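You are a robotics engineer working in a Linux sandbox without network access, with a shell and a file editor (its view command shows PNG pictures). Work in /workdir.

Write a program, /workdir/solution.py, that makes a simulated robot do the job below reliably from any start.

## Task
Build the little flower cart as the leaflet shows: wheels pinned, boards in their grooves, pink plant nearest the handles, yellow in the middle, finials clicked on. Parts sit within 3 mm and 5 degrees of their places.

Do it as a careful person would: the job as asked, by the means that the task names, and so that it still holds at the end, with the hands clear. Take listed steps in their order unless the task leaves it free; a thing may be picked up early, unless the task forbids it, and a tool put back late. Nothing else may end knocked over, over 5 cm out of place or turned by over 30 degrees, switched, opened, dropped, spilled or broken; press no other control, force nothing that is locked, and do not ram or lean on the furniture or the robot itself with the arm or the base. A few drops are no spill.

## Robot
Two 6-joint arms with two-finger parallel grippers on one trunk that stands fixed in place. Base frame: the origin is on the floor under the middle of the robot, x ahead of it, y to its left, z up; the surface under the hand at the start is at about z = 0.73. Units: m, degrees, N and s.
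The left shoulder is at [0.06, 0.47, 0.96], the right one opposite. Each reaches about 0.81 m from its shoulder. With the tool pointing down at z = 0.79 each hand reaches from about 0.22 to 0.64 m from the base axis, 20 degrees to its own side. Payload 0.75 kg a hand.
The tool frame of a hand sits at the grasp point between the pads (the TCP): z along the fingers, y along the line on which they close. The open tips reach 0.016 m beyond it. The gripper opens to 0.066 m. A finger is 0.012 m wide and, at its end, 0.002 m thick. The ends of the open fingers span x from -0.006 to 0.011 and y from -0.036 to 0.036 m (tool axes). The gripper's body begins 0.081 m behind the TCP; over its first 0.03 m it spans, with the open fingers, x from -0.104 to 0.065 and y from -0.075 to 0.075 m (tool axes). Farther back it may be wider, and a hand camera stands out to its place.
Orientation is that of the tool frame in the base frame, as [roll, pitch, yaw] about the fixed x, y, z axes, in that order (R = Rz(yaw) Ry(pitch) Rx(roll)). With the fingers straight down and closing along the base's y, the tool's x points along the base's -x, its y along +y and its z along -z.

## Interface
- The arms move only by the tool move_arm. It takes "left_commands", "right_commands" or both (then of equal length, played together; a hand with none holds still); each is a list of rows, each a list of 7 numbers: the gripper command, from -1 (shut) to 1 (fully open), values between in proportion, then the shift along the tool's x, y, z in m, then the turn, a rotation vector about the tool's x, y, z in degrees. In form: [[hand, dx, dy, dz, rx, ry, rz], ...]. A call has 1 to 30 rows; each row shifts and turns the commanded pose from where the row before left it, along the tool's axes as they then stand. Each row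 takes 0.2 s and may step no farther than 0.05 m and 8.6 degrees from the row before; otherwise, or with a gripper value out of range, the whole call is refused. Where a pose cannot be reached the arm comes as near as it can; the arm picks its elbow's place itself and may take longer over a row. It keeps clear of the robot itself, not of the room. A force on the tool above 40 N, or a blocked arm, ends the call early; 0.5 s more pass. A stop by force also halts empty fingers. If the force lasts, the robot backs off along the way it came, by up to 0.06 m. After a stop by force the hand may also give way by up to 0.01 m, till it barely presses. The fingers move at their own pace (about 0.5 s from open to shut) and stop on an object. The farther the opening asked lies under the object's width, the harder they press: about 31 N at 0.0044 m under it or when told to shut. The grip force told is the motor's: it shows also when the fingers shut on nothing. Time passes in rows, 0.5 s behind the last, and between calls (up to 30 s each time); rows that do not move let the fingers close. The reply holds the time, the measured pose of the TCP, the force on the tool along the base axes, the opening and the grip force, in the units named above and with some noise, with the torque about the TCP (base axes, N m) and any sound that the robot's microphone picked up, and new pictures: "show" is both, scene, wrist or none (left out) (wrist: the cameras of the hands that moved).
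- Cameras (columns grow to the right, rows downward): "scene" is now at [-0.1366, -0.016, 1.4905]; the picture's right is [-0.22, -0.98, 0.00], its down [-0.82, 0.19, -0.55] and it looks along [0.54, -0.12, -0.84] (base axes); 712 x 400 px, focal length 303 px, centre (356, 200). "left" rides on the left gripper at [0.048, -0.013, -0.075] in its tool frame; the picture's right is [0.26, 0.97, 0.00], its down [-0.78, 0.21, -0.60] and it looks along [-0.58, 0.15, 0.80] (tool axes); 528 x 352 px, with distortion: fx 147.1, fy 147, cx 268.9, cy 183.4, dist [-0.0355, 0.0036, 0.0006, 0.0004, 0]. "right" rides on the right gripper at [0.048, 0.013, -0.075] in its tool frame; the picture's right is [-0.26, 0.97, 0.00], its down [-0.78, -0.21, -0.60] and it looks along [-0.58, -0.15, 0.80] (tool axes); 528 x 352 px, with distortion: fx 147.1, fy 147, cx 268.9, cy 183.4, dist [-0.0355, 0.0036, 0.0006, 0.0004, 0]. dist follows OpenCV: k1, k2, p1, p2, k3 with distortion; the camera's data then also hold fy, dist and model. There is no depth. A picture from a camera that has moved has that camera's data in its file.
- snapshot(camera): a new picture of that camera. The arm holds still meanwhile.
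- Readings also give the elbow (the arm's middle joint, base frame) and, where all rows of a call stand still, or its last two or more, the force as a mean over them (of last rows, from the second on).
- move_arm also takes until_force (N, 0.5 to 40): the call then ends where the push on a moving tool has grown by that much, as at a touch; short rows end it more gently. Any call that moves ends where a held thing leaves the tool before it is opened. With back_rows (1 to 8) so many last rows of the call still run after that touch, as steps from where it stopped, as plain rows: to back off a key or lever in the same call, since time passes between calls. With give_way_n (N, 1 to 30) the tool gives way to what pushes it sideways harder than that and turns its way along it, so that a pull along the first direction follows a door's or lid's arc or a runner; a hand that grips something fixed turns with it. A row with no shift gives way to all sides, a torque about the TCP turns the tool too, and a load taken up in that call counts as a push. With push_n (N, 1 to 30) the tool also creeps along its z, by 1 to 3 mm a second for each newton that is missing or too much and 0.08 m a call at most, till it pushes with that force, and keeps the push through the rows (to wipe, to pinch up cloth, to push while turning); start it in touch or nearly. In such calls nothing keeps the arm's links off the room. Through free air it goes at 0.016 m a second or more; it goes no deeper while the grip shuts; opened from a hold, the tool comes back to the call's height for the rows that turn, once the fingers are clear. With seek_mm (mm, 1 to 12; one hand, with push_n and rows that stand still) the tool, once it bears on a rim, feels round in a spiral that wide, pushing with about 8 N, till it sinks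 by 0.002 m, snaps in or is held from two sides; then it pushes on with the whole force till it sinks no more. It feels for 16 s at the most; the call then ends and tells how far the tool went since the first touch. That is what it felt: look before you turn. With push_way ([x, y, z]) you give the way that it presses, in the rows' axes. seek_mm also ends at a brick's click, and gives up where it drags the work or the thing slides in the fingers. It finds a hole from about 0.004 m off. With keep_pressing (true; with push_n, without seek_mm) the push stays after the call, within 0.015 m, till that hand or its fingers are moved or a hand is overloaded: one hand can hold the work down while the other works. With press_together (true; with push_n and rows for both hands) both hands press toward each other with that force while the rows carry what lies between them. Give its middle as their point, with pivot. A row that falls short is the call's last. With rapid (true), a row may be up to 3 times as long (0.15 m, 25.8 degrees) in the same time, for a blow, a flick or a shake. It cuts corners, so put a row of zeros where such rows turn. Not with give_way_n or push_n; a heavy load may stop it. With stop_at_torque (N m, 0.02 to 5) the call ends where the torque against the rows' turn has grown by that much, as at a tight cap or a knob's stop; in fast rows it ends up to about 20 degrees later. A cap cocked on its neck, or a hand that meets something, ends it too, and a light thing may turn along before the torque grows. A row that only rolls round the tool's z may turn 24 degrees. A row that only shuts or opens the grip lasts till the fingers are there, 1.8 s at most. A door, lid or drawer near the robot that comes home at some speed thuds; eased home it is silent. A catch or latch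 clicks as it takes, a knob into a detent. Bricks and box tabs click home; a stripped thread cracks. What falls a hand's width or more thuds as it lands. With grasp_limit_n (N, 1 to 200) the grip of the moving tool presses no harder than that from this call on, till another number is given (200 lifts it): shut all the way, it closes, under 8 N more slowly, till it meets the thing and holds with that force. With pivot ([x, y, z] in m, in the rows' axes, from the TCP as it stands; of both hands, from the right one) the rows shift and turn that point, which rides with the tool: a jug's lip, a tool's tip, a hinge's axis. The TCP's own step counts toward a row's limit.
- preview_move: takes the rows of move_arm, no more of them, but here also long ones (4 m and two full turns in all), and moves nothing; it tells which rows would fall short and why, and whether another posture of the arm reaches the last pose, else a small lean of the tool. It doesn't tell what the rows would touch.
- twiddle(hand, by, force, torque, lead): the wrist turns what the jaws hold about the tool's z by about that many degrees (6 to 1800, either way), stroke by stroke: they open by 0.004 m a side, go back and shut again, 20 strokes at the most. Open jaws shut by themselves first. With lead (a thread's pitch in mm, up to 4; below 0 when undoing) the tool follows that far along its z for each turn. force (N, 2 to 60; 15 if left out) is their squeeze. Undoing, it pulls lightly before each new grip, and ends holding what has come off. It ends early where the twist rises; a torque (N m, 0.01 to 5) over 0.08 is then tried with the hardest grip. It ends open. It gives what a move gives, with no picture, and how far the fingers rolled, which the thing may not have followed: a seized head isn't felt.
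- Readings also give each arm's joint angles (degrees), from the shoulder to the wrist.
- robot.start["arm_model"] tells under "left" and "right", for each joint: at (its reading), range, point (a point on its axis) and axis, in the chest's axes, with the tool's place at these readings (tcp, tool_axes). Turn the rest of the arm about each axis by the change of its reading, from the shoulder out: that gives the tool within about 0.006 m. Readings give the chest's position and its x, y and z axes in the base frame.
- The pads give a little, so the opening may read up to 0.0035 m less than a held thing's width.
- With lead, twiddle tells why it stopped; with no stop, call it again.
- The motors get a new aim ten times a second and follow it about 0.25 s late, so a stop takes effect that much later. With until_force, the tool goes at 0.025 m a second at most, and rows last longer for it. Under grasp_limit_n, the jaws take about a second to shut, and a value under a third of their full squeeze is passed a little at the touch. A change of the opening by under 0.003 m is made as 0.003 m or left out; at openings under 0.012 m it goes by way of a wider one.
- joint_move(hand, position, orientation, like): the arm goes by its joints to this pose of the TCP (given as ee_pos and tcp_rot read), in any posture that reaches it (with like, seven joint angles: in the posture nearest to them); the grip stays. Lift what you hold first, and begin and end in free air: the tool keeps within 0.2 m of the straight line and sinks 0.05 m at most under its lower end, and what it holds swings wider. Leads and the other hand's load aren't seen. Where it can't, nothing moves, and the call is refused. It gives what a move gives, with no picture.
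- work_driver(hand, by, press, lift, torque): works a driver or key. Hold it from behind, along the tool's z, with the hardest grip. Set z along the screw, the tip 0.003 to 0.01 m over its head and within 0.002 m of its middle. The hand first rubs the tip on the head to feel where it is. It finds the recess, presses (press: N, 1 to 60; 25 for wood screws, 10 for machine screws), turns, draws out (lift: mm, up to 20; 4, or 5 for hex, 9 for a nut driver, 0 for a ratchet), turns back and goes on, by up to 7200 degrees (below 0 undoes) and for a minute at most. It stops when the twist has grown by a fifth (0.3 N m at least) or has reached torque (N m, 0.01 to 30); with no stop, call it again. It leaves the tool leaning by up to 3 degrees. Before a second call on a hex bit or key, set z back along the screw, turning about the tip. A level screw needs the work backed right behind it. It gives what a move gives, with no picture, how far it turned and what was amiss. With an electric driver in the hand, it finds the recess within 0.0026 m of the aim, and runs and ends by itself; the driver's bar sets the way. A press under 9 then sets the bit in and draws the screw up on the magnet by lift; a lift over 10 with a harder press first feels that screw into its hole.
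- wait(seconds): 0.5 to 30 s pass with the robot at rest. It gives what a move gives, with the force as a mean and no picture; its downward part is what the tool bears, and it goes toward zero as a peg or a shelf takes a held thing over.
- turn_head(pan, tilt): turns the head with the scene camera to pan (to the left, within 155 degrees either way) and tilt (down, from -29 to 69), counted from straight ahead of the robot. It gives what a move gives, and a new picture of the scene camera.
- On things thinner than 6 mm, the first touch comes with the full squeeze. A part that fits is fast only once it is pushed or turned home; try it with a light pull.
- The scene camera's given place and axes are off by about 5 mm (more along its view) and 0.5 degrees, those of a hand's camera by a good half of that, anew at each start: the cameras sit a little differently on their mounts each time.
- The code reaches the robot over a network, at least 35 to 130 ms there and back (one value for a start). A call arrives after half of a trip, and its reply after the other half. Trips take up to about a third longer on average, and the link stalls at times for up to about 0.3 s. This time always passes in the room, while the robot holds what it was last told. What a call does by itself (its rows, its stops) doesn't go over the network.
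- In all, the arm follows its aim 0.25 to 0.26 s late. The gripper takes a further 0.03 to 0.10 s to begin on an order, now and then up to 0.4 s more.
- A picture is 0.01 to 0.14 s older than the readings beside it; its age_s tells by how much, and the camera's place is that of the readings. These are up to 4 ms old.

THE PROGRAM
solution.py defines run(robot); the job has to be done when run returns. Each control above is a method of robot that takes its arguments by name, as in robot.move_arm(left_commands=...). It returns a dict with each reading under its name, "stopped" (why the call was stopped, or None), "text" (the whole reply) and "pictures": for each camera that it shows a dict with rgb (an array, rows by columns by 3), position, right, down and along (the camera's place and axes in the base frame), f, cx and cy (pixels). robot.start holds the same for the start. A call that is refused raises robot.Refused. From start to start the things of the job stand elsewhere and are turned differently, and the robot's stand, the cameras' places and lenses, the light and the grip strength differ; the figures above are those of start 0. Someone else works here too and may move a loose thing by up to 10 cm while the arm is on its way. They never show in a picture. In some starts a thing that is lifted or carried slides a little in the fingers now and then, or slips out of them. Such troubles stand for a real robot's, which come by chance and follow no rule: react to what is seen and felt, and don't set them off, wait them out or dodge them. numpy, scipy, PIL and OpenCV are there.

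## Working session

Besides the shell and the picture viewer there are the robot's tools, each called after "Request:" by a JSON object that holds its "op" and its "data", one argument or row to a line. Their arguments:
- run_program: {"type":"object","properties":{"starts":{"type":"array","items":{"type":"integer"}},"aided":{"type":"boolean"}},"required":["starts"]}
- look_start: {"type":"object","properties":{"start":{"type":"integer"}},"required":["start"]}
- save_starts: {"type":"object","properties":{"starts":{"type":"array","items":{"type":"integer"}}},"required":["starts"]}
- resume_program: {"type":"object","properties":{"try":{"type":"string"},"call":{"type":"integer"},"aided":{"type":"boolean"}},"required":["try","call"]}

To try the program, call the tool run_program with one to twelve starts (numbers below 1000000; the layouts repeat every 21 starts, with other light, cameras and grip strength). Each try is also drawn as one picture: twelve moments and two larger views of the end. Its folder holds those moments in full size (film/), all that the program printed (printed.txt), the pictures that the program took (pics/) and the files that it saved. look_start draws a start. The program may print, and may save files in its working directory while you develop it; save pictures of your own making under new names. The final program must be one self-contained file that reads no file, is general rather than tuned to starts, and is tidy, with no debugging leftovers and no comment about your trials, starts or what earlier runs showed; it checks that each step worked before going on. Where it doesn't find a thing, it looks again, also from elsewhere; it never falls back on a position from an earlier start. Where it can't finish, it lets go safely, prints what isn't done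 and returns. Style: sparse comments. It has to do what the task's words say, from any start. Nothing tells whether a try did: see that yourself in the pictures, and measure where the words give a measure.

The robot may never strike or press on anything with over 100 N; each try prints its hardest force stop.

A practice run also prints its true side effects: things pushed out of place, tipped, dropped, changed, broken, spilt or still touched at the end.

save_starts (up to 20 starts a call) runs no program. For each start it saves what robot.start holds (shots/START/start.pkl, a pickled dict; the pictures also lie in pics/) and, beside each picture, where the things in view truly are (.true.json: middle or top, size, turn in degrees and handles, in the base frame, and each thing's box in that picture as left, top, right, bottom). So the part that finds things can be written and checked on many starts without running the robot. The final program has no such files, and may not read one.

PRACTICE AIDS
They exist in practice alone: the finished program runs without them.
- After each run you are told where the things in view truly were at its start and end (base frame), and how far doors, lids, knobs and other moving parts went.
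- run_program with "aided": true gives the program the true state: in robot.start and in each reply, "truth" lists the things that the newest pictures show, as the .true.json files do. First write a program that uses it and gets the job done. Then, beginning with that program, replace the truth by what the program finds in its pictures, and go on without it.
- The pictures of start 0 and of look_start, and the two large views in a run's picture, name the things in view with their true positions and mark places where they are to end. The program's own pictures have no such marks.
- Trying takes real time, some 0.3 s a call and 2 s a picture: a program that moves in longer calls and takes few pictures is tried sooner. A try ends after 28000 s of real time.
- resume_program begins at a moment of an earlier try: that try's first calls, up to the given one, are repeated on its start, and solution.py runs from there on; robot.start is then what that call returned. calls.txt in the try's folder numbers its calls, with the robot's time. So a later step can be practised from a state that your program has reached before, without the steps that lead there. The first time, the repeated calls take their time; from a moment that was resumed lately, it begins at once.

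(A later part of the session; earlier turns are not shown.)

```bash
cd /workdir && sleep 200; cat /tmp/dry.txt | tail -50; pgrep -fa dryall
```

```text
3  calls 1352 cpu 63 ch:l0.1 ch:r0.3 TUG wheel rack [-12.5,-21.7] po:r0.2 wh:r1.9 TUG wheel rack [-37.5,-65.] li:r6.5 wh:r2.5 wh:r1.5 li:r6.2 li:r0.7! li:r8.2 ta:l0.6 si:l0.1 si:l0.2 pi:r0.2 ye:r0.4 pu:r0.3 po:r0.8 po:r0.0 ca:l0.5 fi:l1.8 fi:r3.6 TUG wheel rack [50.,86.6] wh:r3.1
13  calls 1290 cpu 36 pi:r0.5 fi:l0.0 ch:l0.6 wh:r0.2 wh:r0.2 li:r0.9 li:r0.7 li:r4.8 ta:l0.7 si:l0.2 si:l0.2 pi:r0.5 ye:r0.4 pu:r0.3 po:r0.9 po:r0.0 ca:l3.1 fi:l1.8 fi:l0.1 fi:l1.7
```

Request:
{"op": "run_program", "data": {
  "starts": [20,87,76,77,63,65,67,72,78,79,80,81]
}}

```text
start 20: the program ran to its end; ended at 1125 s after 673 calls; force stops 0; side effects: none; picture: runs/040_start20/film.png
truly, at the start (base frame, m): cart chassis middle [0.412, 0.07, 0.777], turned -113.0 degrees; side board middle [0.39, 0.352, 0.755], turned -81.0 degrees; side board middle [0.439, 0.36, 0.755], turned -81.0 degrees; tail board middle [0.489, 0.367, 0.755], turned -81.0 degrees; cart wheel middle [0.555, -0.2, 0.782], turned -90.0 degrees; linch pin middle [0.438, -0.186, 0.736], turned 126.0 degrees; canopy pole middle [0.555, -0.31, 0.813], turned -90.0 degrees; cart wheel middle [0.615, -0.2, 0.782], turned -90.0 degrees; canopy pole middle [0.615, -0.31, 0.813], turned -90.0 degrees; striped canopy middle [0.651, 0.159, 0.754], turned -81.0 degrees; pink potted plant middle [0.375, -0.154, 0.766], turned -75.0 degrees; yellow potted plant middle [0.415, -0.278, 0.766], turned 90.0 degrees; purple potted plant middle [0.386, -0.382, 0.766], turned -15.0 degrees; ball finial middle [0.739, 0.462, 0.739], turned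 -157.0 degrees; ball finial middle [0.743, 0.341, 0.739], turned -115.0 degrees; wheel rack middle [0.585, -0.245, 0.743], turned -90.0 degrees
truly, at the end (base frame, m): cart chassis middle [0.35, 0.021, 0.777], turned -90.0 degrees; side board middle [0.39, 0.352, 0.755], turned -81.0 degrees; side board middle [0.439, 0.36, 0.755], turned -81.0 degrees; tail board middle [0.489, 0.367, 0.755], turned -81.0 degrees; cart wheel middle [0.412, -0.039, 0.768], turned -90.0 degrees; linch pin middle [0.269, -0.04, 0.774], turned -101.0 degrees; canopy pole middle [0.472, -0.357, 0.813], turned -90.0 degrees; cart wheel middle [0.289, -0.039, 0.769], turned -90.0 degrees; canopy pole middle [0.533, -0.357, 0.813], turned -90.0 degrees; striped canopy middle [0.651, 0.159, 0.754], turned -81.0 degrees; pink potted plant middle [0.316, -0.261, 0.766], turned -24.0 degrees; yellow potted plant middle [0.376, -0.203, 0.766], turned 101.0 degrees; purple potted plant middle [0.386, -0.382, 0.766], turned -15.0 degrees; flower dish middle [0.475, -0.55, 0.738], turned -90.0 degrees; leaflet middle [0.423, 0.791, 0.863], turned 180.0 degrees; board rack middle [0.439, 0.36, 0.739], turned -81.0 degrees
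Trouble with bringing the chassis within reach: the pink plant is not where it was
Trouble with fitting a linch pin: no hand can get at the linch pin
Not done: fitting a linch pin, fitting a tail board, fitting a side board, fitting a side board, fitting a pink plant, fitting a yellow plant, fitting a purple plant, fitting a pole, fitting a pole, fitting a canopy, fitting a finial, fitting a finial, clicking the finials on, putting the wheel rack back, the last check

start 87: the program ran to its end; ended at 2703 s after 1959 calls; force stops 0; side effects: none; picture: runs/040_start87/film.png
truly, at the start (base frame, m): cart chassis middle [0.363, 0.062, 0.777], turned 80.0 degrees; side board middle [0.346, 0.33, 0.755], turned -82.0 degrees; side board middle [0.395, 0.337, 0.755], turned -82.0 degrees; tail board middle [0.445, 0.344, 0.755], turned -82.0 degrees; cart wheel middle [0.621, -0.067, 0.782], turned -91.0 degrees; linch pin middle [0.563, -0.173, 0.736], turned -98.0 degrees; canopy pole middle [0.618, -0.177, 0.813], turned -91.0 degrees; cart wheel middle [0.681, -0.068, 0.782], turned -91.0 degrees; linch pin middle [0.515, -0.28, 0.736], turned -179.0 degrees; canopy pole middle [0.678, -0.178, 0.813], turned -91.0 degrees; striped canopy middle [0.591, 0.26, 0.754], turned -104.0 degrees; pink potted plant middle [0.474, -0.136, 0.766], turned 13.0 degrees; yellow potted plant middle [0.386, -0.362, 0.766], turned -170.0 degrees; purple potted plant middle [0.443, -0.217, 0.766], turned -78.0 degrees; ball finial middle [0.506, 0.491, 0.739], turned 143.0 degrees; board rack middle [0.395, 0.337, 0.739], turned -82.0 degrees
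truly, at the end (base frame, m): cart chassis middle [0.354, 0.028, 0.777], turned -86.0 degrees; side board middle [0.313, 0.004, 0.805], turned -86.0 degrees; side board middle [0.397, 0.01, 0.805], turned -86.0 degrees; cart wheel middle [0.419, -0.029, 0.768], turned 94.0 degrees; canopy pole middle [0.363, -0.102, 0.863], turned -53.0 degrees; cart wheel middle [0.296, -0.037, 0.768], turned -86.0 degrees; linch pin middle [0.438, -0.027, 0.774], turned -95.0 degrees; striped canopy middle [0.355, 0.007, 0.907], turned -86.0 degrees; pink potted plant middle [0.351, 0.061, 0.822], turned 30.0 degrees; yellow potted plant middle [0.355, 0.007, 0.822], turned 163.0 degrees; purple potted plant middle [0.359, -0.046, 0.822], turned -33.0 degrees; ball finial middle [0.348, 0.117, 0.944], turned 85.0 degrees; ball finial middle [0.363, -0.102, 0.944], turned -40.0 degrees; flower dish middle [0.475, -0.55, 0.738], turned -90.0 degrees; leaflet middle [0.423, 0.791, 0.863], turned 180.0 degrees; board rack middle [0.396, 0.337, 0.739], turned -82.0 degrees
Trouble with fitting a wheel: right arm: stopped (right hand): the held thing left the tool; the commanded pose is now the measured one
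Trouble with clicking the finials on: right arm: stopped (left hand): the held thing left the tool; the commanded pose is now the measured one
The flower cart is built.

start 76: the program ran to its end; ended at 1907 s after 1545 calls; force stops 0; side effects: none; picture: runs/040_start76/film.png
truly, at the start (base frame, m): cart chassis middle [0.507, 0.027, 0.777], turned -93.0 degrees; side board middle [0.413, 0.337, 0.755], turned -84.0 degrees; side board middle [0.463, 0.343, 0.755], turned -84.0 degrees; tail board middle [0.513, 0.348, 0.755], turned -84.0 degrees; cart wheel middle [0.551, -0.244, 0.782], turned -91.0 degrees; linch pin middle [0.479, -0.224, 0.736], turned 42.0 degrees; canopy pole middle [0.55, -0.354, 0.813], turned -91.0 degrees; cart wheel middle [0.611, -0.244, 0.782], turned -91.0 degrees; canopy pole middle [0.61, -0.354, 0.813], turned -91.0 degrees; striped canopy middle [0.67, 0.185, 0.754], turned -90.0 degrees; pink potted plant middle [0.336, -0.142, 0.766], turned 46.0 degrees; yellow potted plant middle [0.387, -0.298, 0.766], turned -12.0 degrees; purple potted plant middle [0.401, -0.214, 0.766], turned -178.0 degrees; ball finial middle [0.692, 0.368, 0.739], turned 51.0 degrees; ball finial middle [0.383, 0.114, 0.739], turned -83.0 degrees
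truly, at the end (base frame, m): cart chassis middle [0.355, 0.027, 0.777], turned -91.0 degrees; side board middle [0.313, 0.007, 0.805], turned -91.0 degrees; side board middle [0.397, 0.005, 0.805], turned -91.0 degrees; tail board middle [0.357, 0.096, 0.805], turned -1.0 degrees; cart wheel middle [0.415, -0.035, 0.768], turned -91.0 degrees; linch pin middle [0.434, -0.035, 0.774], turned -169.0 degrees; canopy pole middle [0.352, -0.103, 0.863], turned -53.0 degrees; cart wheel middle [0.292, -0.032, 0.768], turned -91.0 degrees; linch pin middle [0.273, -0.032, 0.774], turned -30.0 degrees; striped canopy middle [0.355, 0.007, 0.907], turned -91.0 degrees; pink potted plant middle [0.356, 0.06, 0.822], turned 7.0 degrees; yellow potted plant middle [0.354, 0.007, 0.822], turned 65.0 degrees; purple potted plant middle [0.352, -0.047, 0.822], turned 157.0 degrees; ball finial middle [0.357, 0.116, 0.944], turned 59.0 degrees; ball finial middle [0.352, -0.103, 0.944], turned 112.0 degrees; flower dish middle [0.475, -0.55, 0.738], turned -90.0 degrees
The flower cart is built.

start 77: the program ran to its end; ended at 2586 s after 1839 calls; force stops 0; side effects: none; picture: runs/040_start77/film.png
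truly, at the start (base frame, m): cart chassis middle [0.515, 0.026, 0.777], turned -90.0 degrees; side board middle [0.442, 0.334, 0.755], turned -108.0 degrees; side board middle [0.49, 0.319, 0.755], turned -108.0 degrees; tail board middle [0.537, 0.304, 0.755], turned -108.0 degrees; cart wheel middle [0.53, -0.217, 0.782], turned -94.0 degrees; linch pin middle [0.388, -0.18, 0.736], turned -177.0 degrees; canopy pole middle [0.522, -0.327, 0.813], turned -94.0 degrees; cart wheel middle [0.589, -0.221, 0.782], turned -94.0 degrees; canopy pole middle [0.582, -0.33, 0.813], turned -94.0 degrees; striped canopy middle [0.67, 0.185, 0.754], turned -90.0 degrees; pink potted plant middle [0.324, 0.011, 0.766], turned -64.0 degrees; yellow potted plant middle [0.387, -0.434, 0.766], turned 176.0 degrees; purple potted plant middle [0.336, -0.115, 0.766], turned -62.0 degrees; ball finial middle [0.321, 0.089, 0.739], turned 133.0 degrees; wheel rack middle [0.557, -0.264, 0.743], turned -94.0 degrees; board rack middle [0.49, 0.319, 0.739], turned -108.0 degrees
truly, at the end (base frame, m): cart chassis middle [0.355, 0.026, 0.777], turned -89.0 degrees; side board middle [0.313, 0.004, 0.805], turned -89.0 degrees; side board middle [0.397, 0.005, 0.805], turned -89.0 degrees; tail board middle [0.353, 0.095, 0.805], turned 2.0 degrees; cart wheel middle [0.418, -0.034, 0.768], turned -89.0 degrees; canopy pole middle [0.358, -0.105, 0.863], turned -58.0 degrees; cart wheel middle [0.295, -0.037, 0.769], turned -89.0 degrees; linch pin middle [0.437, -0.033, 0.774], turned -165.0 degrees; striped canopy middle [0.356, 0.005, 0.907], turned -89.0 degrees; pink potted plant middle [0.354, 0.059, 0.822], turned -73.0 degrees; yellow potted plant middle [0.356, 0.004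, 0.822], turned -80.0 degrees; purple potted plant middle [0.356, -0.048, 0.822], turned -73.0 degrees; ball finial middle [0.359, -0.105, 0.944], turned 119.0 degrees; ball finial middle [0.353, 0.114, 0.944], turned 107.0 degrees; flower dish middle [0.475, -0.55, 0.738], turned -90.0 degrees; leaflet middle [0.423, 0.791, 0.863], turned 180.0 degrees
Trouble with fitting a linch pin: missed the linch pin
The flower cart is built.

start 63: the program ran to its end; ended at 1859 s after 1575 calls; force stops 0; side effects: none; picture: runs/040_start63/film.png
truly, at the start (base frame, m): cart chassis middle [0.443, 0.02, 0.777], turned 89.0 degrees; side board middle [0.423, 0.309, 0.755], turned -87.0 degrees; side board middle [0.473, 0.312, 0.755], turned -87.0 degrees; tail board middle [0.523, 0.315, 0.755], turned -87.0 degrees; cart wheel middle [0.552, -0.227, 0.782], turned -88.0 degrees; linch pin middle [0.554, -0.287, 0.756], turned -88.0 degrees; canopy pole middle [0.556, -0.337, 0.813], turned -88.0 degrees; cart wheel middle [0.612, -0.224, 0.782], turned -88.0 degrees; linch pin middle [0.614, -0.284, 0.756], turned -88.0 degrees; canopy pole middle [0.616, -0.334, 0.813], turned -88.0 degrees; striped canopy middle [0.625, 0.213, 0.754], turned -93.0 degrees; pink potted plant middle [0.468, -0.198, 0.766], turned -85.0 degrees; yellow potted plant middle [0.32, -0.331, 0.766], turned -66.0 degrees; purple potted plant middle [0.36, -0.244, 0.766], turned 62.0 degrees; ball finial middle [0.597, 0.478, 0.739], turned -61.0 degrees; ball finial middle [0.607, 0.045, 0.739], turned 159.0 degrees
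truly, at the end (base frame, m): cart chassis middle [0.351, 0.017, 0.777], turned -91.0 degrees; side board middle [0.308, -0.003, 0.805], turned -91.0 degrees; side board middle [0.393, -0.004, 0.805], turned -91.0 degrees; cart wheel middle [0.412, -0.044, 0.768], turned -91.0 degrees; linch pin middle [0.269, -0.043, 0.774], turned -61.0 degrees; canopy pole middle [0.349, -0.113, 0.863], turned -52.0 degrees; cart wheel middle [0.289, -0.043, 0.768], turned -91.0 degrees; linch pin middle [0.43, -0.045, 0.774], turned 108.0 degrees; striped canopy middle [0.351, -0.003, 0.907], turned -91.0 degrees; pink potted plant middle [0.351, 0.05, 0.822], turned -73.0 degrees; yellow potted plant middle [0.35, -0.004, 0.822], turned -117.0 degrees; purple potted plant middle [0.349, -0.057, 0.822], turned 129.0 degrees; ball finial middle [0.352, 0.106, 0.944], turned -135.0 degrees; ball finial middle [0.35, -0.113, 0.944], turned 103.0 degrees; flower dish middle [0.475, -0.55, 0.738], turned -90.0 degrees; leaflet middle [0.423, 0.791, 0.863], turned 180.0 degrees
The flower cart is built.

start 65: the program ran to its end; ended at 2040 s after 1664 calls; force stops 0; side effects: none; picture: runs/040_start65/film.png
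truly, at the start (base frame, m): cart chassis middle [0.48, 0.059, 0.777], turned -83.0 degrees; side board middle [0.376, 0.36, 0.755], turned -99.0 degrees; side board middle [0.425, 0.353, 0.755], turned -99.0 degrees; tail board middle [0.475, 0.346, 0.755], turned -99.0 degrees; cart wheel middle [0.564, -0.249, 0.782], turned -86.0 degrees; canopy pole middle [0.572, -0.358, 0.813], turned -86.0 degrees; cart wheel middle [0.624, -0.245, 0.782], turned -86.0 degrees; canopy pole middle [0.631, -0.354, 0.813], turned -86.0 degrees; striped canopy middle [0.67, 0.185, 0.754], turned -90.0 degrees; pink potted plant middle [0.411, -0.171, 0.766], turned 176.0 degrees; yellow potted plant middle [0.44, -0.373, 0.766], turned 97.0 degrees; purple potted plant middle [0.228, -0.233, 0.766], turned -97.0 degrees; drip pan middle [0.45, -0.845, 0.736], turned -90.0 degrees; candelabra foot middle [0.505, -0.715, 0.789], turned -90.0 degrees; drip pan middle [0.45, -0.927, 0.736], turned -90.0 degrees; flower dish middle [0.475, -0.55, 0.738], turned -90.0 degrees
truly, at the end (base frame, m): cart chassis middle [0.347, 0.019, 0.777], turned -90.0 degrees; side board middle [0.304, -0.001, 0.805], turned -90.0 degrees; side board middle [0.389, -0.001, 0.805], turned -89.0 degrees; tail board middle [0.346, 0.089, 0.805], turned 0.0 degrees; cart wheel middle [0.41, -0.041, 0.768], turned -90.0 degrees; canopy pole middle [0.348, -0.111, 0.863], turned -52.0 degrees; cart wheel middle [0.285, -0.042, 0.768], turned 90.0 degrees; linch pin middle [0.428, -0.041, 0.774], turned 93.0 degrees; striped canopy middle [0.347, -0.002, 0.907], turned -89.0 degrees; pink potted plant middle [0.346, 0.051, 0.822], turned 168.0 degrees; yellow potted plant middle [0.347, -0.001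, 0.822], turned 149.0 degrees; purple potted plant middle [0.347, -0.054, 0.822], turned -43.0 degrees; ball finial middle [0.346, 0.108, 0.944], turned 131.0 degrees; ball finial middle [0.348, -0.111, 0.944], turned 102.0 degrees; leaflet middle [0.423, 0.791, 0.863], turned 180.0 degrees; flower dish middle [0.475, -0.55, 0.738], turned -90.0 degrees
Trouble with fitting a wheel: right arm: stopped in row 19 (right hand): the held thing left the tool; the commanded pose is now the measured one
Trouble with fitting a yellow plant: the yellow plant is not where it was
The flower cart is built.

start 67: the program ran to its end; ended at 1799 s after 1424 calls; force stops 0; side effects: none; picture: runs/040_start67/film.png
truly, at the start (base frame, m): cart chassis middle [0.34, 0.04, 0.777], turned -73.0 degrees; side board middle [0.347, 0.327, 0.755], turned -91.0 degrees; side board middle [0.397, 0.325, 0.755], turned -91.0 degrees; tail board middle [0.447, 0.324, 0.755], turned -91.0 degrees; cart wheel middle [0.616, -0.214, 0.782], turned -117.0 degrees; canopy pole middle [0.566, -0.312, 0.813], turned -117.0 degrees; cart wheel middle [0.67, -0.242, 0.782], turned -117.0 degrees; canopy pole middle [0.62, -0.339, 0.813], turned -117.0 degrees; striped canopy middle [0.598, 0.217, 0.754], turned -78.0 degrees; pink potted plant middle [0.583, 0.033, 0.766], turned 100.0 degrees; yellow potted plant middle [0.34, -0.259, 0.766], turned -6.0 degrees; purple potted plant middle [0.477, -0.276, 0.766], turned -2.0 degrees; ball finial middle [0.671, 0.378, 0.739], turned 37.0 degrees; ball finial middle [0.576, 0.495, 0.739], turned -61.0 degrees; board rack middle [0.397, 0.325, 0.739], turned -91.0 degrees; wheel rack middle [0.623, -0.268, 0.743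], turned -117.0 degrees
truly, at the end (base frame, m): cart chassis middle [0.351, 0.02, 0.777], turned -90.0 degrees; side board middle [0.309, -0.001, 0.805], turned -90.0 degrees; side board middle [0.393, -0.001, 0.805], turned -90.0 degrees; tail board middle [0.351, 0.089, 0.805], turned 0.0 degrees; cart wheel middle [0.413, -0.041, 0.768], turned -90.0 degrees; linch pin middle [0.271, -0.041, 0.774], turned -48.0 degrees; canopy pole middle [0.351, -0.11, 0.863], turned -89.0 degrees; cart wheel middle [0.29, -0.041, 0.768], turned -90.0 degrees; linch pin middle [0.432, -0.041, 0.774], turned 58.0 degrees; striped canopy middle [0.352, -0.001, 0.907], turned -90.0 degrees; pink potted plant middle [0.352, 0.051, 0.822], turned 14.0 degrees; yellow potted plant middle [0.352, -0.001, 0.822], turned 65.0 degrees; purple potted plant middle [0.352, -0.055, 0.822], turned 45.0 degrees; ball finial middle [0.352, 0.108, 0.944], turned 147.0 degrees; ball finial middle [0.351, -0.11, 0.944], turned 148.0 degrees; flower dish middle [0.475, -0.55, 0.738], turned -90.0 degrees
The flower cart is built.

start 72: the program ran to its end; ended at 2501 s after 1936 calls; force stops 0; side effects: none; picture: runs/040_start72/film.png
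truly, at the start (base frame, m): cart chassis middle [0.419, 0.096, 0.777], turned 11.0 degrees; side board middle [0.465, 0.334, 0.755], turned -92.0 degrees; side board middle [0.515, 0.332, 0.755], turned -92.0 degrees; tail board middle [0.565, 0.33, 0.755], turned -92.0 degrees; cart wheel middle [0.555, -0.2, 0.782], turned -90.0 degrees; linch pin middle [0.389, -0.145, 0.736], turned 168.0 degrees; canopy pole middle [0.555, -0.31, 0.813], turned -90.0 degrees; cart wheel middle [0.615, -0.2, 0.782], turned -90.0 degrees; canopy pole middle [0.615, -0.31, 0.813], turned -90.0 degrees; striped canopy middle [0.67, 0.185, 0.754], turned -90.0 degrees; pink potted plant middle [0.35, -0.387, 0.766], turned -105.0 degrees; yellow potted plant middle [0.45, -0.152, 0.766], turned -151.0 degrees; purple potted plant middle [0.3, -0.233, 0.766], turned -175.0 degrees; ball finial middle [0.325, 0.277, 0.739], turned -113.0 degrees; wheel rack middle [0.585, -0.245, 0.743], turned -90.0 degrees; board rack middle [0.515, 0.332, 0.739], turned -92.0 degrees
truly, at the end (base frame, m): cart chassis middle [0.352, 0.028, 0.777], turned -90.0 degrees; side board middle [0.31, 0.008, 0.805], turned -90.0 degrees; side board middle [0.394, 0.007, 0.805], turned -90.0 degrees; cart wheel middle [0.414, -0.033, 0.768], turned -90.0 degrees; linch pin middle [0.271, -0.033, 0.774], turned 53.0 degrees; canopy pole middle [0.351, -0.102, 0.863], turned -59.0 degrees; cart wheel middle [0.289, -0.033, 0.769], turned -90.0 degrees; linch pin middle [0.432, -0.034, 0.774], turned -83.0 degrees; striped canopy middle [0.352, 0.007, 0.907], turned -90.0 degrees; pink potted plant middle [0.352, 0.061, 0.822], turned -5.0 degrees; yellow potted plant middle [0.353, 0.007, 0.822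], turned -134.0 degrees; purple potted plant middle [0.351, -0.046, 0.822], turned -107.0 degrees; ball finial middle [0.353, 0.116, 0.944], turned 146.0 degrees; ball finial middle [0.351, -0.103, 0.944], turned 130.0 degrees; flower dish middle [0.475, -0.55, 0.738], turned -90.0 degrees; leaflet middle [0.423, 0.791, 0.863], turned 180.0 degrees
Trouble with fitting a canopy: left arm: stopped in row 9 (left hand): the held thing left the tool; the commanded pose is now the measured one
The flower cart is built.

start 78: the program ran to its end; ended at 807 s after 331 calls; force stops 0; side effects: none; picture: runs/040_start78/film.png
truly, at the start (base frame, m): cart chassis middle [0.513, 0.014, 0.777], turned -91.0 degrees; side board middle [0.449, 0.309, 0.755], turned -84.0 degrees; side board middle [0.499, 0.315, 0.755], turned -84.0 degrees; tail board middle [0.548, 0.321, 0.755], turned -84.0 degrees; cart wheel middle [0.512, -0.202, 0.782], turned -84.0 degrees; linch pin middle [0.518, -0.262, 0.756], turned -84.0 degrees; canopy pole middle [0.524, -0.311, 0.813], turned -84.0 degrees; cart wheel middle [0.571, -0.195, 0.782], turned -84.0 degrees; canopy pole middle [0.583, -0.305, 0.813], turned -84.0 degrees; striped canopy middle [0.67, 0.185, 0.754], turned -90.0 degrees; pink potted plant middle [0.341, 0.012, 0.766], turned -152.0 degrees; yellow potted plant middle [0.39, -0.381, 0.766], turned -94.0 degrees; purple potted plant middle [0.328, -0.092, 0.766], turned 134.0 degrees; ball finial middle [0.374, 0.121, 0.739], turned -113.0 degrees; ball finial middle [0.368, 0.434, 0.739], turned -96.0 degrees; drip pan middle [0.45, -0.845, 0.736], turned -90.0 degrees
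truly, at the end (base frame, m): cart chassis middle [0.513, 0.014, 0.777], turned -91.0 degrees; side board middle [0.449, 0.309, 0.755], turned -84.0 degrees; side board middle [0.499, 0.315, 0.755], turned -84.0 degrees; tail board middle [0.548, 0.321, 0.755], turned -84.0 degrees; cart wheel middle [0.512, -0.202, 0.782], turned -84.0 degrees; canopy pole middle [0.524, -0.311, 0.813], turned -84.0 degrees; cart wheel middle [0.571, -0.195, 0.782], turned -84.0 degrees; canopy pole middle [0.583, -0.305, 0.813], turned -84.0 degrees; striped canopy middle [0.67, 0.185, 0.754], turned -90.0 degrees; pink potted plant middle [0.324, -0.259, 0.766], turned -110.0 degrees; yellow potted plant middle [0.39, -0.381, 0.766], turned -94.0 degrees; purple potted plant middle [0.237, -0.068, 0.766], turned 134.0 degrees; ball finial middle [0.374, 0.121, 0.739], turned -113.0 degrees; ball finial middle [0.368, 0.434, 0.739], turned -96.0 degrees; flower dish middle [0.475, -0.55, 0.738], turned -90.0 degrees; leaflet middle [0.423, 0.791, 0.863], turned 180.0 degrees
Trouble with bringing the chassis within reach: the purple plant is not where it was
Not done: bringing the chassis within reach, fitting a wheel, fitting a wheel, fitting a linch pin, fitting a linch pin, fitting a tail board, fitting a side board, fitting a side board, fitting a pink plant, fitting a yellow plant, fitting a purple plant, fitting a pole, fitting a pole, fitting a canopy, fitting a finial, fitting a finial, clicking the finials on, the last check

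start 79: the program ran to its end; ended at 2043 s after 1505 calls; force stops 0; side effects: none; picture: runs/040_start79/film.png
truly, at the start (base frame, m): cart chassis middle [0.362, -0.071, 0.777], turned -80.0 degrees; side board middle [0.428, 0.364, 0.755], turned -88.0 degrees; side board middle [0.478, 0.366, 0.755], turned -88.0 degrees; tail board middle [0.528, 0.368, 0.755], turned -88.0 degrees; cart wheel middle [0.525, -0.234, 0.782], turned -81.0 degrees; canopy pole middle [0.542, -0.342, 0.813], turned -81.0 degrees; cart wheel middle [0.585, -0.225, 0.782], turned -81.0 degrees; canopy pole middle [0.602, -0.333, 0.813], turned -81.0 degrees; striped canopy middle [0.656, 0.207, 0.754], turned -89.0 degrees; pink potted plant middle [0.392, -0.446, 0.766], turned -96.0 degrees; yellow potted plant middle [0.447, -0.319, 0.766], turned -62.0 degrees; purple potted plant middle [0.31, -0.279, 0.766], turned 113.0 degrees; ball finial middle [0.57, 0.17, 0.739], turned 18.0 degrees; ball finial middle [0.476, 0.115, 0.739], turned -64.0 degrees; board rack middle [0.478, 0.366, 0.739], turned -88.0 degrees; wheel rack middle [0.562, -0.274, 0.743], turned -81.0 degrees
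truly, at the end (base frame, m): cart chassis middle [0.35, 0.021, 0.777], turned -89.0 degrees; side board middle [0.308, 0.0, 0.805], turned -89.0 degrees; side board middle [0.393, 0.001, 0.805], turned -89.0 degrees; tail board middle [0.349, 0.09, 0.805], turned 1.0 degrees; cart wheel middle [0.413, -0.038, 0.768], turned -89.0 degrees; canopy pole middle [0.353, -0.109, 0.863], turned -52.0 degrees; cart wheel middle [0.29, -0.04, 0.768], turned -89.0 degrees; linch pin middle [0.432, -0.038, 0.774], turned -81.0 degrees; striped canopy middle [0.351, 0.001, 0.907], turned -89.0 degrees; pink potted plant middle [0.35, 0.054, 0.822], turned 15.0 degrees; yellow potted plant middle [0.351, 0.001, 0.822], turned -77.0 degrees; purple potted plant middle [0.351, -0.053, 0.822], turned 59.0 degrees; ball finial middle [0.349, 0.11, 0.944], turned -146.0 degrees; ball finial middle [0.353, -0.109, 0.944], turned 135.0 degrees; flower dish middle [0.475, -0.55, 0.738], turned -90.0 degrees; leaflet middle [0.422, 0.791, 0.863], turned -180.0 degrees
The flower cart is built.

start 80: the program ran to its end; ended at 1923 s after 1483 calls; force stops 0; side effects: none; picture: runs/040_start80/film.png
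truly, at the start (base frame, m): cart chassis middle [0.515, 0.026, 0.777], turned -90.0 degrees; side board middle [0.354, 0.279, 0.755], turned -75.0 degrees; side board middle [0.402, 0.292, 0.755], turned -75.0 degrees; tail board middle [0.451, 0.305, 0.755], turned -75.0 degrees; cart wheel middle [0.561, -0.249, 0.782], turned -88.0 degrees; linch pin middle [0.563, -0.309, 0.756], turned -88.0 degrees; canopy pole middle [0.565, -0.359, 0.813], turned -88.0 degrees; cart wheel middle [0.621, -0.247, 0.782], turned -88.0 degrees; canopy pole middle [0.625, -0.357, 0.813], turned -88.0 degrees; striped canopy middle [0.67, 0.185, 0.754], turned -90.0 degrees; pink potted plant middle [0.277, -0.147, 0.766], turned 115.0 degrees; yellow potted plant middle [0.467, -0.411, 0.766], turned 118.0 degrees; purple potted plant middle [0.472, -0.17, 0.766], turned 88.0 degrees; ball finial middle [0.682, 0.372, 0.739], turned 42.0 degrees; ball finial middle [0.539, 0.283, 0.739], turned -127.0 degrees; board rack middle [0.402, 0.292, 0.739], turned -75.0 degrees
truly, at the end (base frame, m): cart chassis middle [0.353, 0.025, 0.777], turned -89.0 degrees; side board middle [0.312, 0.003, 0.805], turned -89.0 degrees; side board middle [0.396, 0.004, 0.805], turned -89.0 degrees; tail board middle [0.353, 0.093, 0.805], turned 1.0 degrees; cart wheel middle [0.416, -0.036, 0.768], turned -89.0 degrees; linch pin middle [0.274, -0.037, 0.774], turned -59.0 degrees; canopy pole middle [0.355, -0.105, 0.863], turned -53.0 degrees; cart wheel middle [0.293, -0.037, 0.768], turned -89.0 degrees; linch pin middle [0.435, -0.035, 0.774], turned 92.0 degrees; striped canopy middle [0.353, 0.004, 0.907], turned -89.0 degrees; pink potted plant middle [0.352, 0.057, 0.822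], turned 156.0 degrees; yellow potted plant middle [0.354, 0.003, 0.822], turned -159.0 degrees; purple potted plant middle [0.354, -0.049, 0.822], turned 104.0 degrees; ball finial middle [0.355, -0.105, 0.944], turned 118.0 degrees; ball finial middle [0.352, 0.113, 0.944], turned 100.0 degrees; flower dish middle [0.475, -0.55, 0.738], turned -90.0 degrees
The flower cart is built.

start 81: the program ran to its end; ended at 2124 s after 1562 calls; force stops 0; side effects: none; picture: runs/040_start81/film.png
truly, at the start (base frame, m): cart chassis middle [0.394, 0.005, 0.777], turned -96.0 degrees; side board middle [0.435, 0.279, 0.755], turned -92.0 degrees; side board middle [0.485, 0.277, 0.755], turned -92.0 degrees; tail board middle [0.535, 0.275, 0.755], turned -92.0 degrees; cart wheel middle [0.56, -0.189, 0.782], turned -58.0 degrees; canopy pole middle [0.617, -0.282, 0.813], turned -58.0 degrees; cart wheel middle [0.611, -0.157, 0.782], turned -58.0 degrees; canopy pole middle [0.668, -0.251, 0.813], turned -58.0 degrees; striped canopy middle [0.681, 0.393, 0.754], turned 73.0 degrees; pink potted plant middle [0.427, -0.217, 0.766], turned 169.0 degrees; yellow potted plant middle [0.348, -0.337, 0.766], turned 77.0 degrees; purple potted plant middle [0.475, -0.367, 0.766], turned 169.0 degrees; ball finial middle [0.529, 0.482, 0.739], turned -98.0 degrees; ball finial middle [0.367, 0.188, 0.739], turned -161.0 degrees; board rack middle [0.485, 0.277, 0.739], turned -92.0 degrees
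truly, at the end (base frame, m): cart chassis middle [0.341, 0.021, 0.777], turned -88.0 degrees; side board middle [0.3, -0.001, 0.805], turned -88.0 degrees; side board middle [0.384, 0.001, 0.805], turned -88.0 degrees; tail board middle [0.339, 0.09, 0.805], turned 2.0 degrees; cart wheel middle [0.281, -0.042, 0.769], turned -88.0 degrees; linch pin middle [0.263, -0.042, 0.774], turned -43.0 degrees; canopy pole middle [0.345, -0.109, 0.863], turned -26.0 degrees; cart wheel middle [0.406, -0.038, 0.768], turned 92.0 degrees; linch pin middle [0.423, -0.037, 0.774], turned 101.0 degrees; striped canopy middle [0.342, 0.0, 0.907], turned -88.0 degrees; pink potted plant middle [0.341, 0.053, 0.822], turned 157.0 degrees; yellow potted plant middle [0.342, -0.001, 0.822], turned 42.0 degrees; purple potted plant middle [0.343, -0.054, 0.822], turned -114.0 degrees; ball finial middle [0.345, -0.109, 0.944], turned 43.0 degrees; ball finial middle [0.338, 0.11, 0.944], turned 95.0 degrees; flower dish middle [0.475, -0.55, 0.738], turned -90.0 degrees
Trouble with fitting a wheel: right arm: stopped in row 11 (right hand): the held thing left the tool; the commanded pose is now the measured one
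The flower cart is built.
```

```bash
cd /workdir; cp solution.py solution_run040.py; cp -r dev dev_backup_040; ls runs/040_start78 runs/040_start78/pics | head -80; cat runs/040_start78/printed.txt; wc -l runs/040_start78/calls.txt; cat dev/build.py; cat dev/wrap.py
```

```text
runs/040_start78:
calls.txt
film
film.png
pics
printed.txt
solution.py

runs/040_start78/pics:
000_left.json
000_left.png
000_right.json
000_right.png
000_scene.json
000_scene.png
010_scene.json
010_scene.png
011_scene.json
011_scene.png
018_left.json
018_left.png
023_left.json
023_left.png
028_left.json
028_left.png
039_right.json
039_right.png
045_right.json
045_right.png
050_right.json
050_right.png
055_scene.json
055_scene.png
063_right.json
063_right.png
070_scene.json
070_scene.png
076_right.json
076_right.png
082_right.json
082_right.png
087_scene.json
087_scene.png
094_right.json
094_right.png
098_right.json
098_right.png
115_right.json
115_right.png
132_right.json
132_right.png
141_left.json
141_left.png
148_scene.json
148_scene.png
149_scene.json
149_scene.png
155_left.json
155_left.png
161_left.json
161_left.png
168_scene.json
168_scene.png
169_scene.json
169_scene.png
174_left.json
174_left.png
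181_left.json
181_left.png
188_scene.json
188_scene.png
189_scene.json
189_scene.png
194_left.json
194_left.png
201_left.json
201_left.png
208_scene.json
208_scene.png
209_scene.json
Trouble with bringing the chassis within reach: the purple plant is not where it was
Not done: bringing the chassis within reach, fitting a wheel, fitting a wheel, fitting a linch pin, fitting a linch pin, fitting a tail board, fitting a side board, fitting a side board, fitting a pink plant, fitting a yellow plant, fitting a purple plant, fitting a pole, fitting a pole, fitting a canopy, fitting a finial, fitting a finial, clicking the finials on, the last check
331 runs/040_start78/calls.txt
"""build.py [final] [last=N] [resume=RUN:STEP] [verbose=1] [hook=file] [states=1]"""
import sys,glob,pickle,base64,zlib
o=dict(a.split('=') if '=' in a else (a,1) for a in sys.argv[1:])
src=''.join(open(f).read() for f in sorted(glob.glob('/workdir/dev/[0-9][0-9]_*.py')))
if 'final' not in o:
    src+=open('/workdir/dev/wrap.py').read()+'\nLAST=%s; VERBOSE=%s; SAVE_STATES=%s; RESUME=HOOK=None\n'%(o.get('last',99),o.get('verbose',0),o.get('states',0))
    if 'resume' in o:
        r,s=o['resume'].split(':'); f=glob.glob(f'/workdir/runs/{r}*/ck{int(s):02d}.pkl')[0]; b=open(f,'rb').read()
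        print(f,'call',pickle.loads(b)[0]); src+='import base64,zlib\nRESUME=pickle.loads(zlib.decompress(base64.b64decode(%r)))\n'%base64.b64encode(zlib.compress(b))
    if 'hook' in o: src+=open(o['hook']).read()
compile(src,'solution.py','exec'); open('/workdir/solution.py','w').write(src)

# ======================================================================== development only
import pickle, time, os, sys, traceback, glob
from PIL import Image
import warnings; warnings.simplefilter('ignore')
class Spy:
    Refused = Exception
    def __init__(s, robot, n=0): s.robot, s.n, s.start, s.t, s.Refused, s.truth = robot, n, robot.start, 0, robot.Refused, {}
    def __getattr__(s, name):
        if name.startswith('__'): raise AttributeError(name)
        def call(**k):
            r = getattr(s.robot, name)(**k); s.n += 1; s.t = r.get('time', s.t)
            if name == 'snapshot' and r.get('truth'): spot(r['truth'])
            if r.get('stopped'): note('STOP', r['stopped'])
            snd = [l for l in r.get('text', '').split('\n') if 'sound' in l.lower() or 'heard' in l.lower() or 'microphone' in l.lower()]
            if snd: note('SOUND', snd)
            return r
        return call
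    def __getstate__(s): return {'n': s.n}
TRUTH = []; KNOWN = {}; JOB = [None]
def spot(truth):
    TRUTH.append((SPY.n, truth))
    for t in truth:
        if 'centre' not in t: continue
        c = np.array(t['centre']); old = KNOWN.setdefault(t['name'], [])
        if any(np.linalg.norm(c - o) < 0.006 for o in old): continue
        held = JOB[0] and any(a.load and np.linalg.norm(a.load.middle() - c) < 0.03 for a in JOB[0].arms)
        placed = JOB[0] and any(p.found() and np.linalg.norm(p.middle() - c) < 0.015 for p in JOB[0].parts + JOB[0].racks)
        if old and not held and not placed: note('TRUTH', t['name'], mm(c), t.get('yaw'))
        old.append(c)
SPY = None; T0 = time.process_time()
def note(*a): print('#%d %.0fs' % (SPY.n, SPY.t), *a, file=LOGF, flush=True)
def show(T): return '[%.1f %.1f %.1f | %.1f %.1f %.1f]' % (*T[:3, 3] * 1000, *Rotation.from_matrix(T[:3, :3]).as_euler('xyz', degrees=True))
def mm(v): return np.array2string(np.asarray(v) * 1000, precision=1, suppress_small=True, separator=',').replace(' ', '').replace('\n', '')
def traced(cls, name, after):
    f = getattr(cls, name)
    @functools.wraps(f)
    def g(self, *a, **k):
        r = f(self, *a, **k); after(r, self, *a, **k); return r
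    setattr(cls, name, g)
def before(cls, name, pre):
    f = getattr(cls, name)
    @functools.wraps(f)
    def g(self, *a, **k):
        pre(self, *a, **k); return f(self, *a, **k)
    setattr(cls, name, g)
CUR = {'sight': None}
def angle(a, b): return np.arccos(np.clip(unit(a) @ unit(b), -1, 1)) / DEG
before(Arm, 'read', lambda a, r: setattr(a, 'reply', r))
def flush():
    s = CUR['sight']; CUR['sight'] = None
    if s is None: return
    print('  @%d %s:' % (s.n, s.camera.name), ' '.join(s.lines), file=LOGF, flush=True)
    sc = 2; im = cv2.resize(s.view.rgb.clip(0, 255).astype(np.uint8), None, fx=sc, fy=sc, interpolation=cv2.INTER_CUBIC)
    for uv, nn, res in s.Es:
        for k, (p, n) in enumerate(zip(uv, nn)):
            t = np.array([n[1], -n[0]]) * 0.5; a = ((p + 0.5 - t) * sc - 0.5) * 16; b = ((p + 0.5 + t) * sc - 0.5) * 16
            col = (0, 255, 255) if res is None else ((0, 255, 0) if abs(res[k]) < 0.5 else (255, 255, 0) if abs(res[k]) < 1.0 else (255, 0, 255))
            cv2.line(im, tuple(int(x) for x in a), tuple(int(x) for x in b), col, 1, cv2.LINE_AA, 4)
    Image.fromarray(im[::-1, ::-1] if s.camera.name != 'scene' else im).save('o%04d.jpg' % s.n, quality=88)
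def new_sight(r, self, arm=None):
    flush(); r.n, r.lines, r.Es = SPY.n, [], []; CUR['sight'] = r
    if SAVE_STATES: pickle.dump(pack(self), open('s%04d.pkl' % SPY.n, 'wb'))
FITS = []
traced(Fit, 'run', lambda r, f, *a: FITS.append(f))
before(Sight, 'fit', lambda s, *a, **k: FITS.clear())
def on_fit(found, s, *things, doubting=()):
    if not FITS or not hasattr(s, 'lines'): return
    f = FITS[-1]
    if len(FITS) > 1:
        took = f.good.any() and f.match > FITS[0].match + 0.05 + 2 / FITS[0].seen and f.score > 1.15 * FITS[0].score + 2
        s.lines.append('{%s %.2f>%.2f}' % ('BOLD' if took else 'no', FITS[0].match, f.match)); f = f if took else FITS[0]
    if things[0].name == 'finger': s.lines.append('f%.2f' % f.match)
    else:
        for k, t in enumerate(things):
            s.lines.append('%s%s %.2f/%.0f~%.1f' % ('' if f.good[k] else '!', t.name.replace(' rack', 'R').split()[0][:6], f.matches[k], f.edges.seen[k], 1000 * np.linalg.norm(f.y[6 * k + 6:6 * k + 9] - (carried(f.cam, f.bodies[f.wanted[k]][1]) @ f.y[:6])[:3])))
        s.lines.append(';')
    if f.seen > 2:
        uv = f.pixels(f.y)[0]
        for k in range(len(things)):
            m = f.edges.owner == k; s.Es.append((uv[m], f.edges.normal[m], np.where(f.like > 0.04, f.miss, 9)[m] if f.good[k] else None))
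traced(Eyes, 'sight', new_sight); traced(Sight, 'fit', on_fit)
traced(Sight, 'presence', lambda r, s, t: s.lines.append('(%s %.2f)' % (t.name.split()[0][:6], r)) if hasattr(s, 'lines') else 0)
before(Job, 'recover', lambda s: (flush(), note('RECOVER', LASTT[0])))
LASTT = ['']
def _t(s, m): Exception.__init__(s, m); LASTT[0] = m
Trouble.__init__ = _t
before(Eyes, 'choose', lambda *a: FITS.clear())
traced(Eyes, 'choose', lambda r, s, p, sight, rivals: sight.lines.append('<%s %s>' % (p.name.split()[0][:6], np.round([f.score for f in FITS], 1).tolist())) if len(FITS) > 1 and hasattr(sight, 'lines') else 0)
traced(Eyes, 'find', lambda r, s, part, *a, **k: note('find', part.name, r and show(part.pose())))
before(Job, 'grip', lambda s, m: (flush(), note('TAKE', m.part.name, m.arm.side, 'cost %.1f g%d skew %d' % (m.cost, m.g, m.grasp.skew), show(m.part.pose()), 'tilt %.0f %.0f' % tuple(angle(x.stops(m.g, t)[0][:3, 2], -EZ) for x, t in zip((m.source, m.target), m.picks)))))
traced(Arm, 'jaws', lambda r, a, gap, **k: note('gap %.1f' % (a.gap * 1000)) if gap == 0 else 0)
traced(Arm, 'glide', lambda r, a, T, *x, **k: note('glide', a.side[0], 'miss', mm(a.miss(T, PAD)), 'F', np.round(a.reply[a.side + '_ft_force']).astype(int).tolist()) if VERBOSE else 0)
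traced(Fitting, 'measure', lambda r, s, t=False: (flush(), note('touch' if t else 'measure', mm(s.shifts - s.out * s.slot.depth), 'doubt %.2f' % (s.doubt() * 1000) if not t else '')))
traced(Fitting, 'release', lambda r, s: (flush(), note('RELEASED', s.slot.name, mm(s.shifts), show(s.part.T))))
traced(Fitting, 'watch', lambda r, s: note('watch', len(s.cameras), '%.0f' % (1000 * np.linalg.norm(s.cameras[-1].camera.pose()[:3, 3] - s.part.middle()))))
traced(Arm, 'press', lambda r, a, q, n: note('press', a.side[0], n, mm(a.miss(a.tool(q), PAD)), a.reply[a.side + '_ft_force'], mm(a.gap)))
before(Part, 'level', lambda s: note('tipped', show(s.T)) if angle(s.T[:3, 2], EZ) > 0.7 else 0)
class Pack(pickle.Pickler):
    def persistent_id(s, o): return NAMES.get(id(o))
class Unpack(pickle.Unpickler):
    def persistent_load(s, k): return SHARED[k] if k != 'robot' else SPY
SHARED = {k: v for k, v in list(globals().items()) if isinstance(v, (Shape, type)) and getattr(v, '__module__', __name__) == Shape.__module__}
SHARED.update({'F%d' % i: v for i, v in enumerate(FINGERS)}); SHARED.update({'P' + k: v for k, v in PLANTS.items()}); SHARED.update({'K' + k: v for k, v in KINDS.items()})
SHARED.update({'G%s%d' % (k, i): g for k, v in KINDS.items() for i, g in enumerate(v.grasps)})
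NAMES = {id(v): k for k, v in SHARED.items()}
def pack(job):
    import io
    def enc(o):
        if id(o) in NAMES: return ('@', NAMES[id(o)])
        if o is SPY: return ('@', 'robot')
        if isinstance(o, View): return ('@', 'view', o.f, o.c, o.dist, o.size)
        if isinstance(o, Kind): return ('@', 'none')
        if isinstance(o, Shape): return ('@', 'box', o.low / MM, o.high / MM)
        if type(o).__name__ in SHARED and not isinstance(o, type):
            if id(o) not in objs:
                objs[id(o)] = None; objs[id(o)] = (type(o).__name__, {k: enc(v) for k, v in vars(o).items() if k not in ('reply',)})
            return ('@', 'obj', id(o))
        if isinstance(o, list): return [enc(x) for x in o]
        if isinstance(o, dict): return {k: enc(v) for k, v in o.items()}
        return o
    objs = {}; root = enc(job); return root, objs
def unpack(data):
    SHARED.setdefault("Gmissing", None)
    root, objs = data; made = {k: object.__new__(SHARED[v[0]]) for k, v in objs.items()}
    def dec(o):
        if isinstance(o, tuple) and len(o) > 1 and isinstance(o[0], str) and o[0] == '@':
            if o[1] == 'obj': return made[o[2]]
            if o[1] == 'box': return Shape([box(UNKNOWN, *zip(o[2], o[3]))])
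            if o[1] == 'view': v = object.__new__(View); v.f, v.c, v.dist, v.size = o[2:]; return v
            return SPY if o[1] == 'robot' else None if o[1] == 'none' else SHARED.get(o[1])
        if isinstance(o, list): return [dec(x) for x in o]
        if isinstance(o, dict): return {k: dec(v) for k, v in o.items()}
        return o
    for k, v in objs.items(): made[k].__dict__.update(dec(v[1]))
    for o in made.values():
        if type(o).__name__ == 'Part' and o.kind is None: o.kind = KINDS[o.name]
    return dec(root)
def upgrade(job):
    new = leaflet_steps()
    for a, b in zip(new, job.slots): a.part, a.fast = b.part, b.fast
    for p in job.parts + job.racks: p.__dict__.setdefault('last_seen', None); p.__dict__.setdefault('awry', p.__dict__.get('dropped', False))
    for a in job.arms: a.__dict__.setdefault('mishaps', 0)
    job.slots = new; d = job.__dict__; d.setdefault('checked', False); d.setdefault('chance', np.random.default_rng(0)); d['tugged'] = d['tugged'] if np.ndim(d.get('tugged')) else np.zeros(3); job.world.__dict__.setdefault('berth', 0.015); job.world.__dict__.setdefault('strangers', []); d.setdefault('surveyed', job.cart.found())
    d.setdefault('station', job.cart.pose() if job.cart.found() and job.cart.T[0, 3] < 0.39 else None)
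class Enough(BaseException): pass
def step_index(job):
    words, action = next(job.undone(), ('', None))
    if action is None: return 19
    if isinstance(action, functools.partial): return 2 + job.slots.index(action.args[0])
    return {'survey': 0, 'bring_cart': 1, 'click_finials': 17, 'put_rack_back': 18, 'check': 18}[action.__name__]
DONE = set()
def on_step(job, *a):
    i = step_index(job); flush()
    if i not in DONE:
        DONE.add(i); note('STEP', i, 'cpu %.0f' % (time.process_time() - T0))
        try:
            if SAVE_CK: b = pickle.dumps((SPY.n, i, pack(job))); open('ck%02d.pkl' % i, 'wb').write(b)
        except Exception as e: note('CKFAIL', repr(e))
    if i > LAST: raise Enough()
SAVE_CK = True
for name in ('survey', 'bring_cart', 'fill', 'click_finials', 'put_rack_back', 'check'): before(Job, name, on_step)
def guarded(name):
    f = getattr(Job, name)
    @functools.wraps(f)
    def g(*a, **k):
        try: return f(*a, **k)
        except Exception as e:
            if not isinstance(e, Trouble): flush(); note('EXC', traceback.format_exc()); LASTT[0] = repr(e)
            raise
    setattr(Job, name, g)
for name in ('survey', 'bring_cart', 'fill', 'click_finials', 'put_rack_back', 'check', 'recover'): guarded(name)
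traced(Eyes, 'sits', lambda r, s, p, *a: (flush(), note('SITS', p.name, r)))
real_run = run
def run(robot):
    global SPY, LOGF, Job
    LOGF = open('log.txt', 'w'); SPY = Spy(robot, RESUME[0] if RESUME else 0)
    if RESUME:
        job = unpack(RESUME[2]); upgrade(job)
        if HOOK: HOOK(job)
    else: job = Job(SPY)
    JOB[0] = job; Job = lambda robot: job
    try:
        real_run(SPY); flush(); note('END', step_index(job), [(s.name[:4], mm(offset(s.T, inv(job.cart.pose()) @ s.part.pose())[:3])) for s in job.slots if s.filled() and job.cart.found()])
    except Enough: print('ended at step', step_index(job))
    except Exception:
        flush(); note(traceback.format_exc()); print('failed', traceback.format_exc()[-200:])
    pickle.dump(TRUTH, open('truth.pkl', 'wb'))
```

View /workdir/runs/040_start78/film.png

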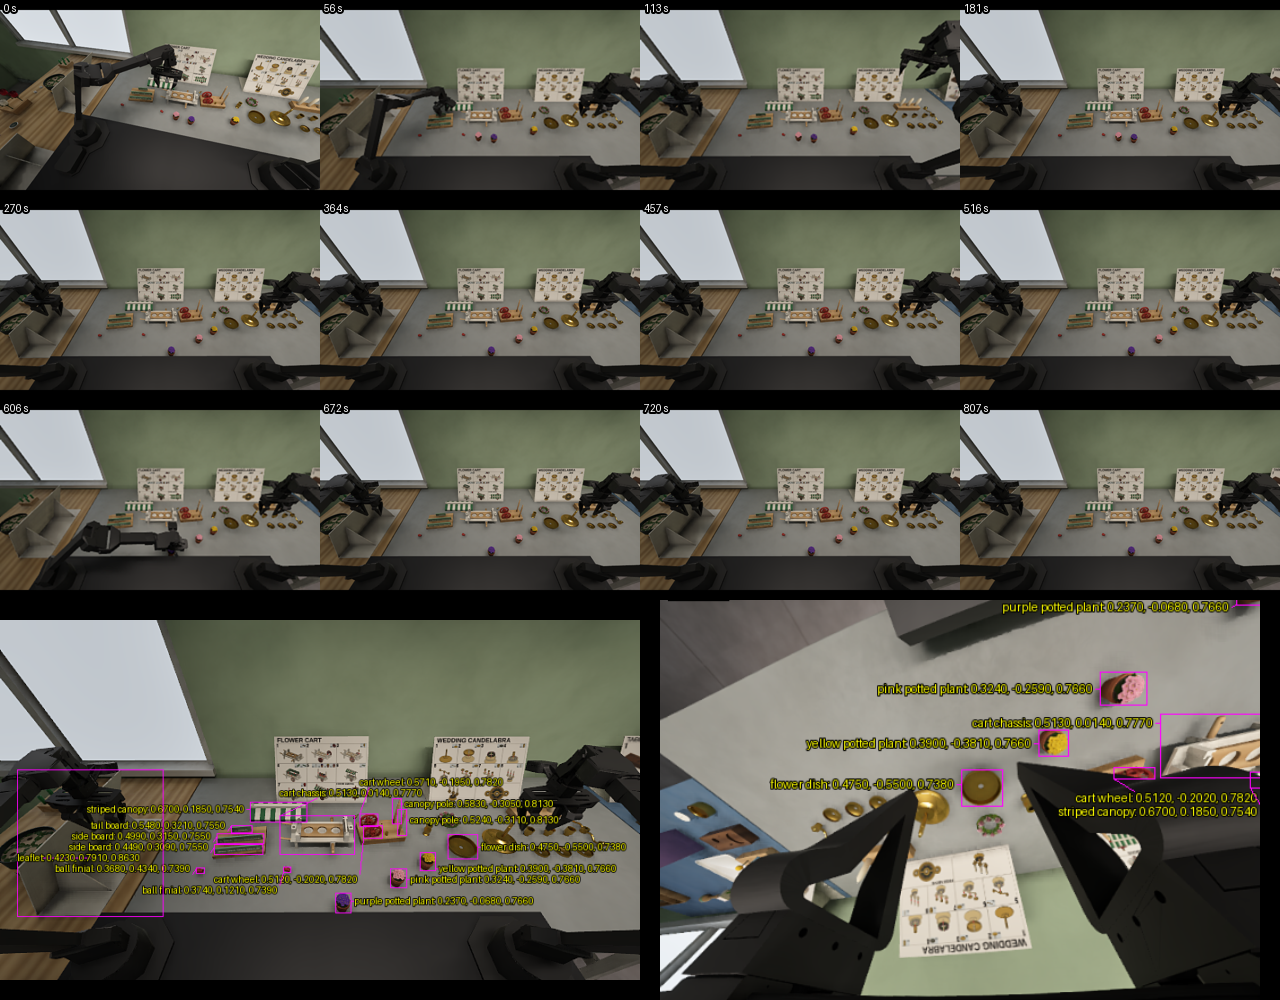

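```bash
cd /workdir && sed -n 130,185p runs/040_start78/calls.txt | cut -c1-170; python - <<'E'
from PIL import Image
fs=['141_left','155_left','161_left','174_left','181_left','194_left']
W=Image.new('RGB',(528*3,352*2))
for i,f in enumerate(fs): W.paste(Image.open(f'runs/040_start78/pics/{f}.png').rotate(180),(528*(i%3),352*(i//3)))
W.save('pics/a.png')
E
```

```text
130 287.4 s move_arm
131 294.1 s move_arm
132 297.1 s move_arm
133 297.9 s joint_move
134 298.9 s wait
135 299.0 s snapshot
136 301.0 s wait
137 302.6 s wait
138 309.3 s move_arm
139 315.2 s move_arm
140 316.0 s joint_move
141 316.1 s snapshot
142 317.1 s snapshot
143 325.1 s move_arm
144 331.5 s move_arm
145 332.3 s joint_move
146 333.3 s wait
147 333.4 s snapshot
148 334.4 s move_arm
149 341.1 s move_arm
150 344.1 s move_arm
151 344.9 s joint_move
152 345.9 s wait
153 346.0 s snapshot
154 348.0 s wait
155 349.5 s wait
156 356.2 s move_arm
157 362.2 s move_arm
158 362.9 s joint_move
159 363.0 s snapshot
160 364.0 s snapshot
161 372.1 s move_arm
162 378.4 s move_arm
163 379.2 s joint_move
164 380.3 s wait
165 380.4 s snapshot
166 381.3 s move_arm
167 388.1 s move_arm
168 391.1 s move_arm
169 391.9 s joint_move
170 392.9 s wait
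171 393.0 s snapshot
172 394.8 s wait
173 396.3 s wait
174 403.2 s move_arm
175 409.1 s move_arm
176 409.9 s joint_move
177 410.0 s snapshot
178 410.9 s snapshot
179 418.9 s move_arm
180 425.2 s move_arm
181 426.0 s joint_move
182 427.1 s wait
183 427.1 s snapshot
184 428.1 s move_arm
185 434.9 s move_arm
```

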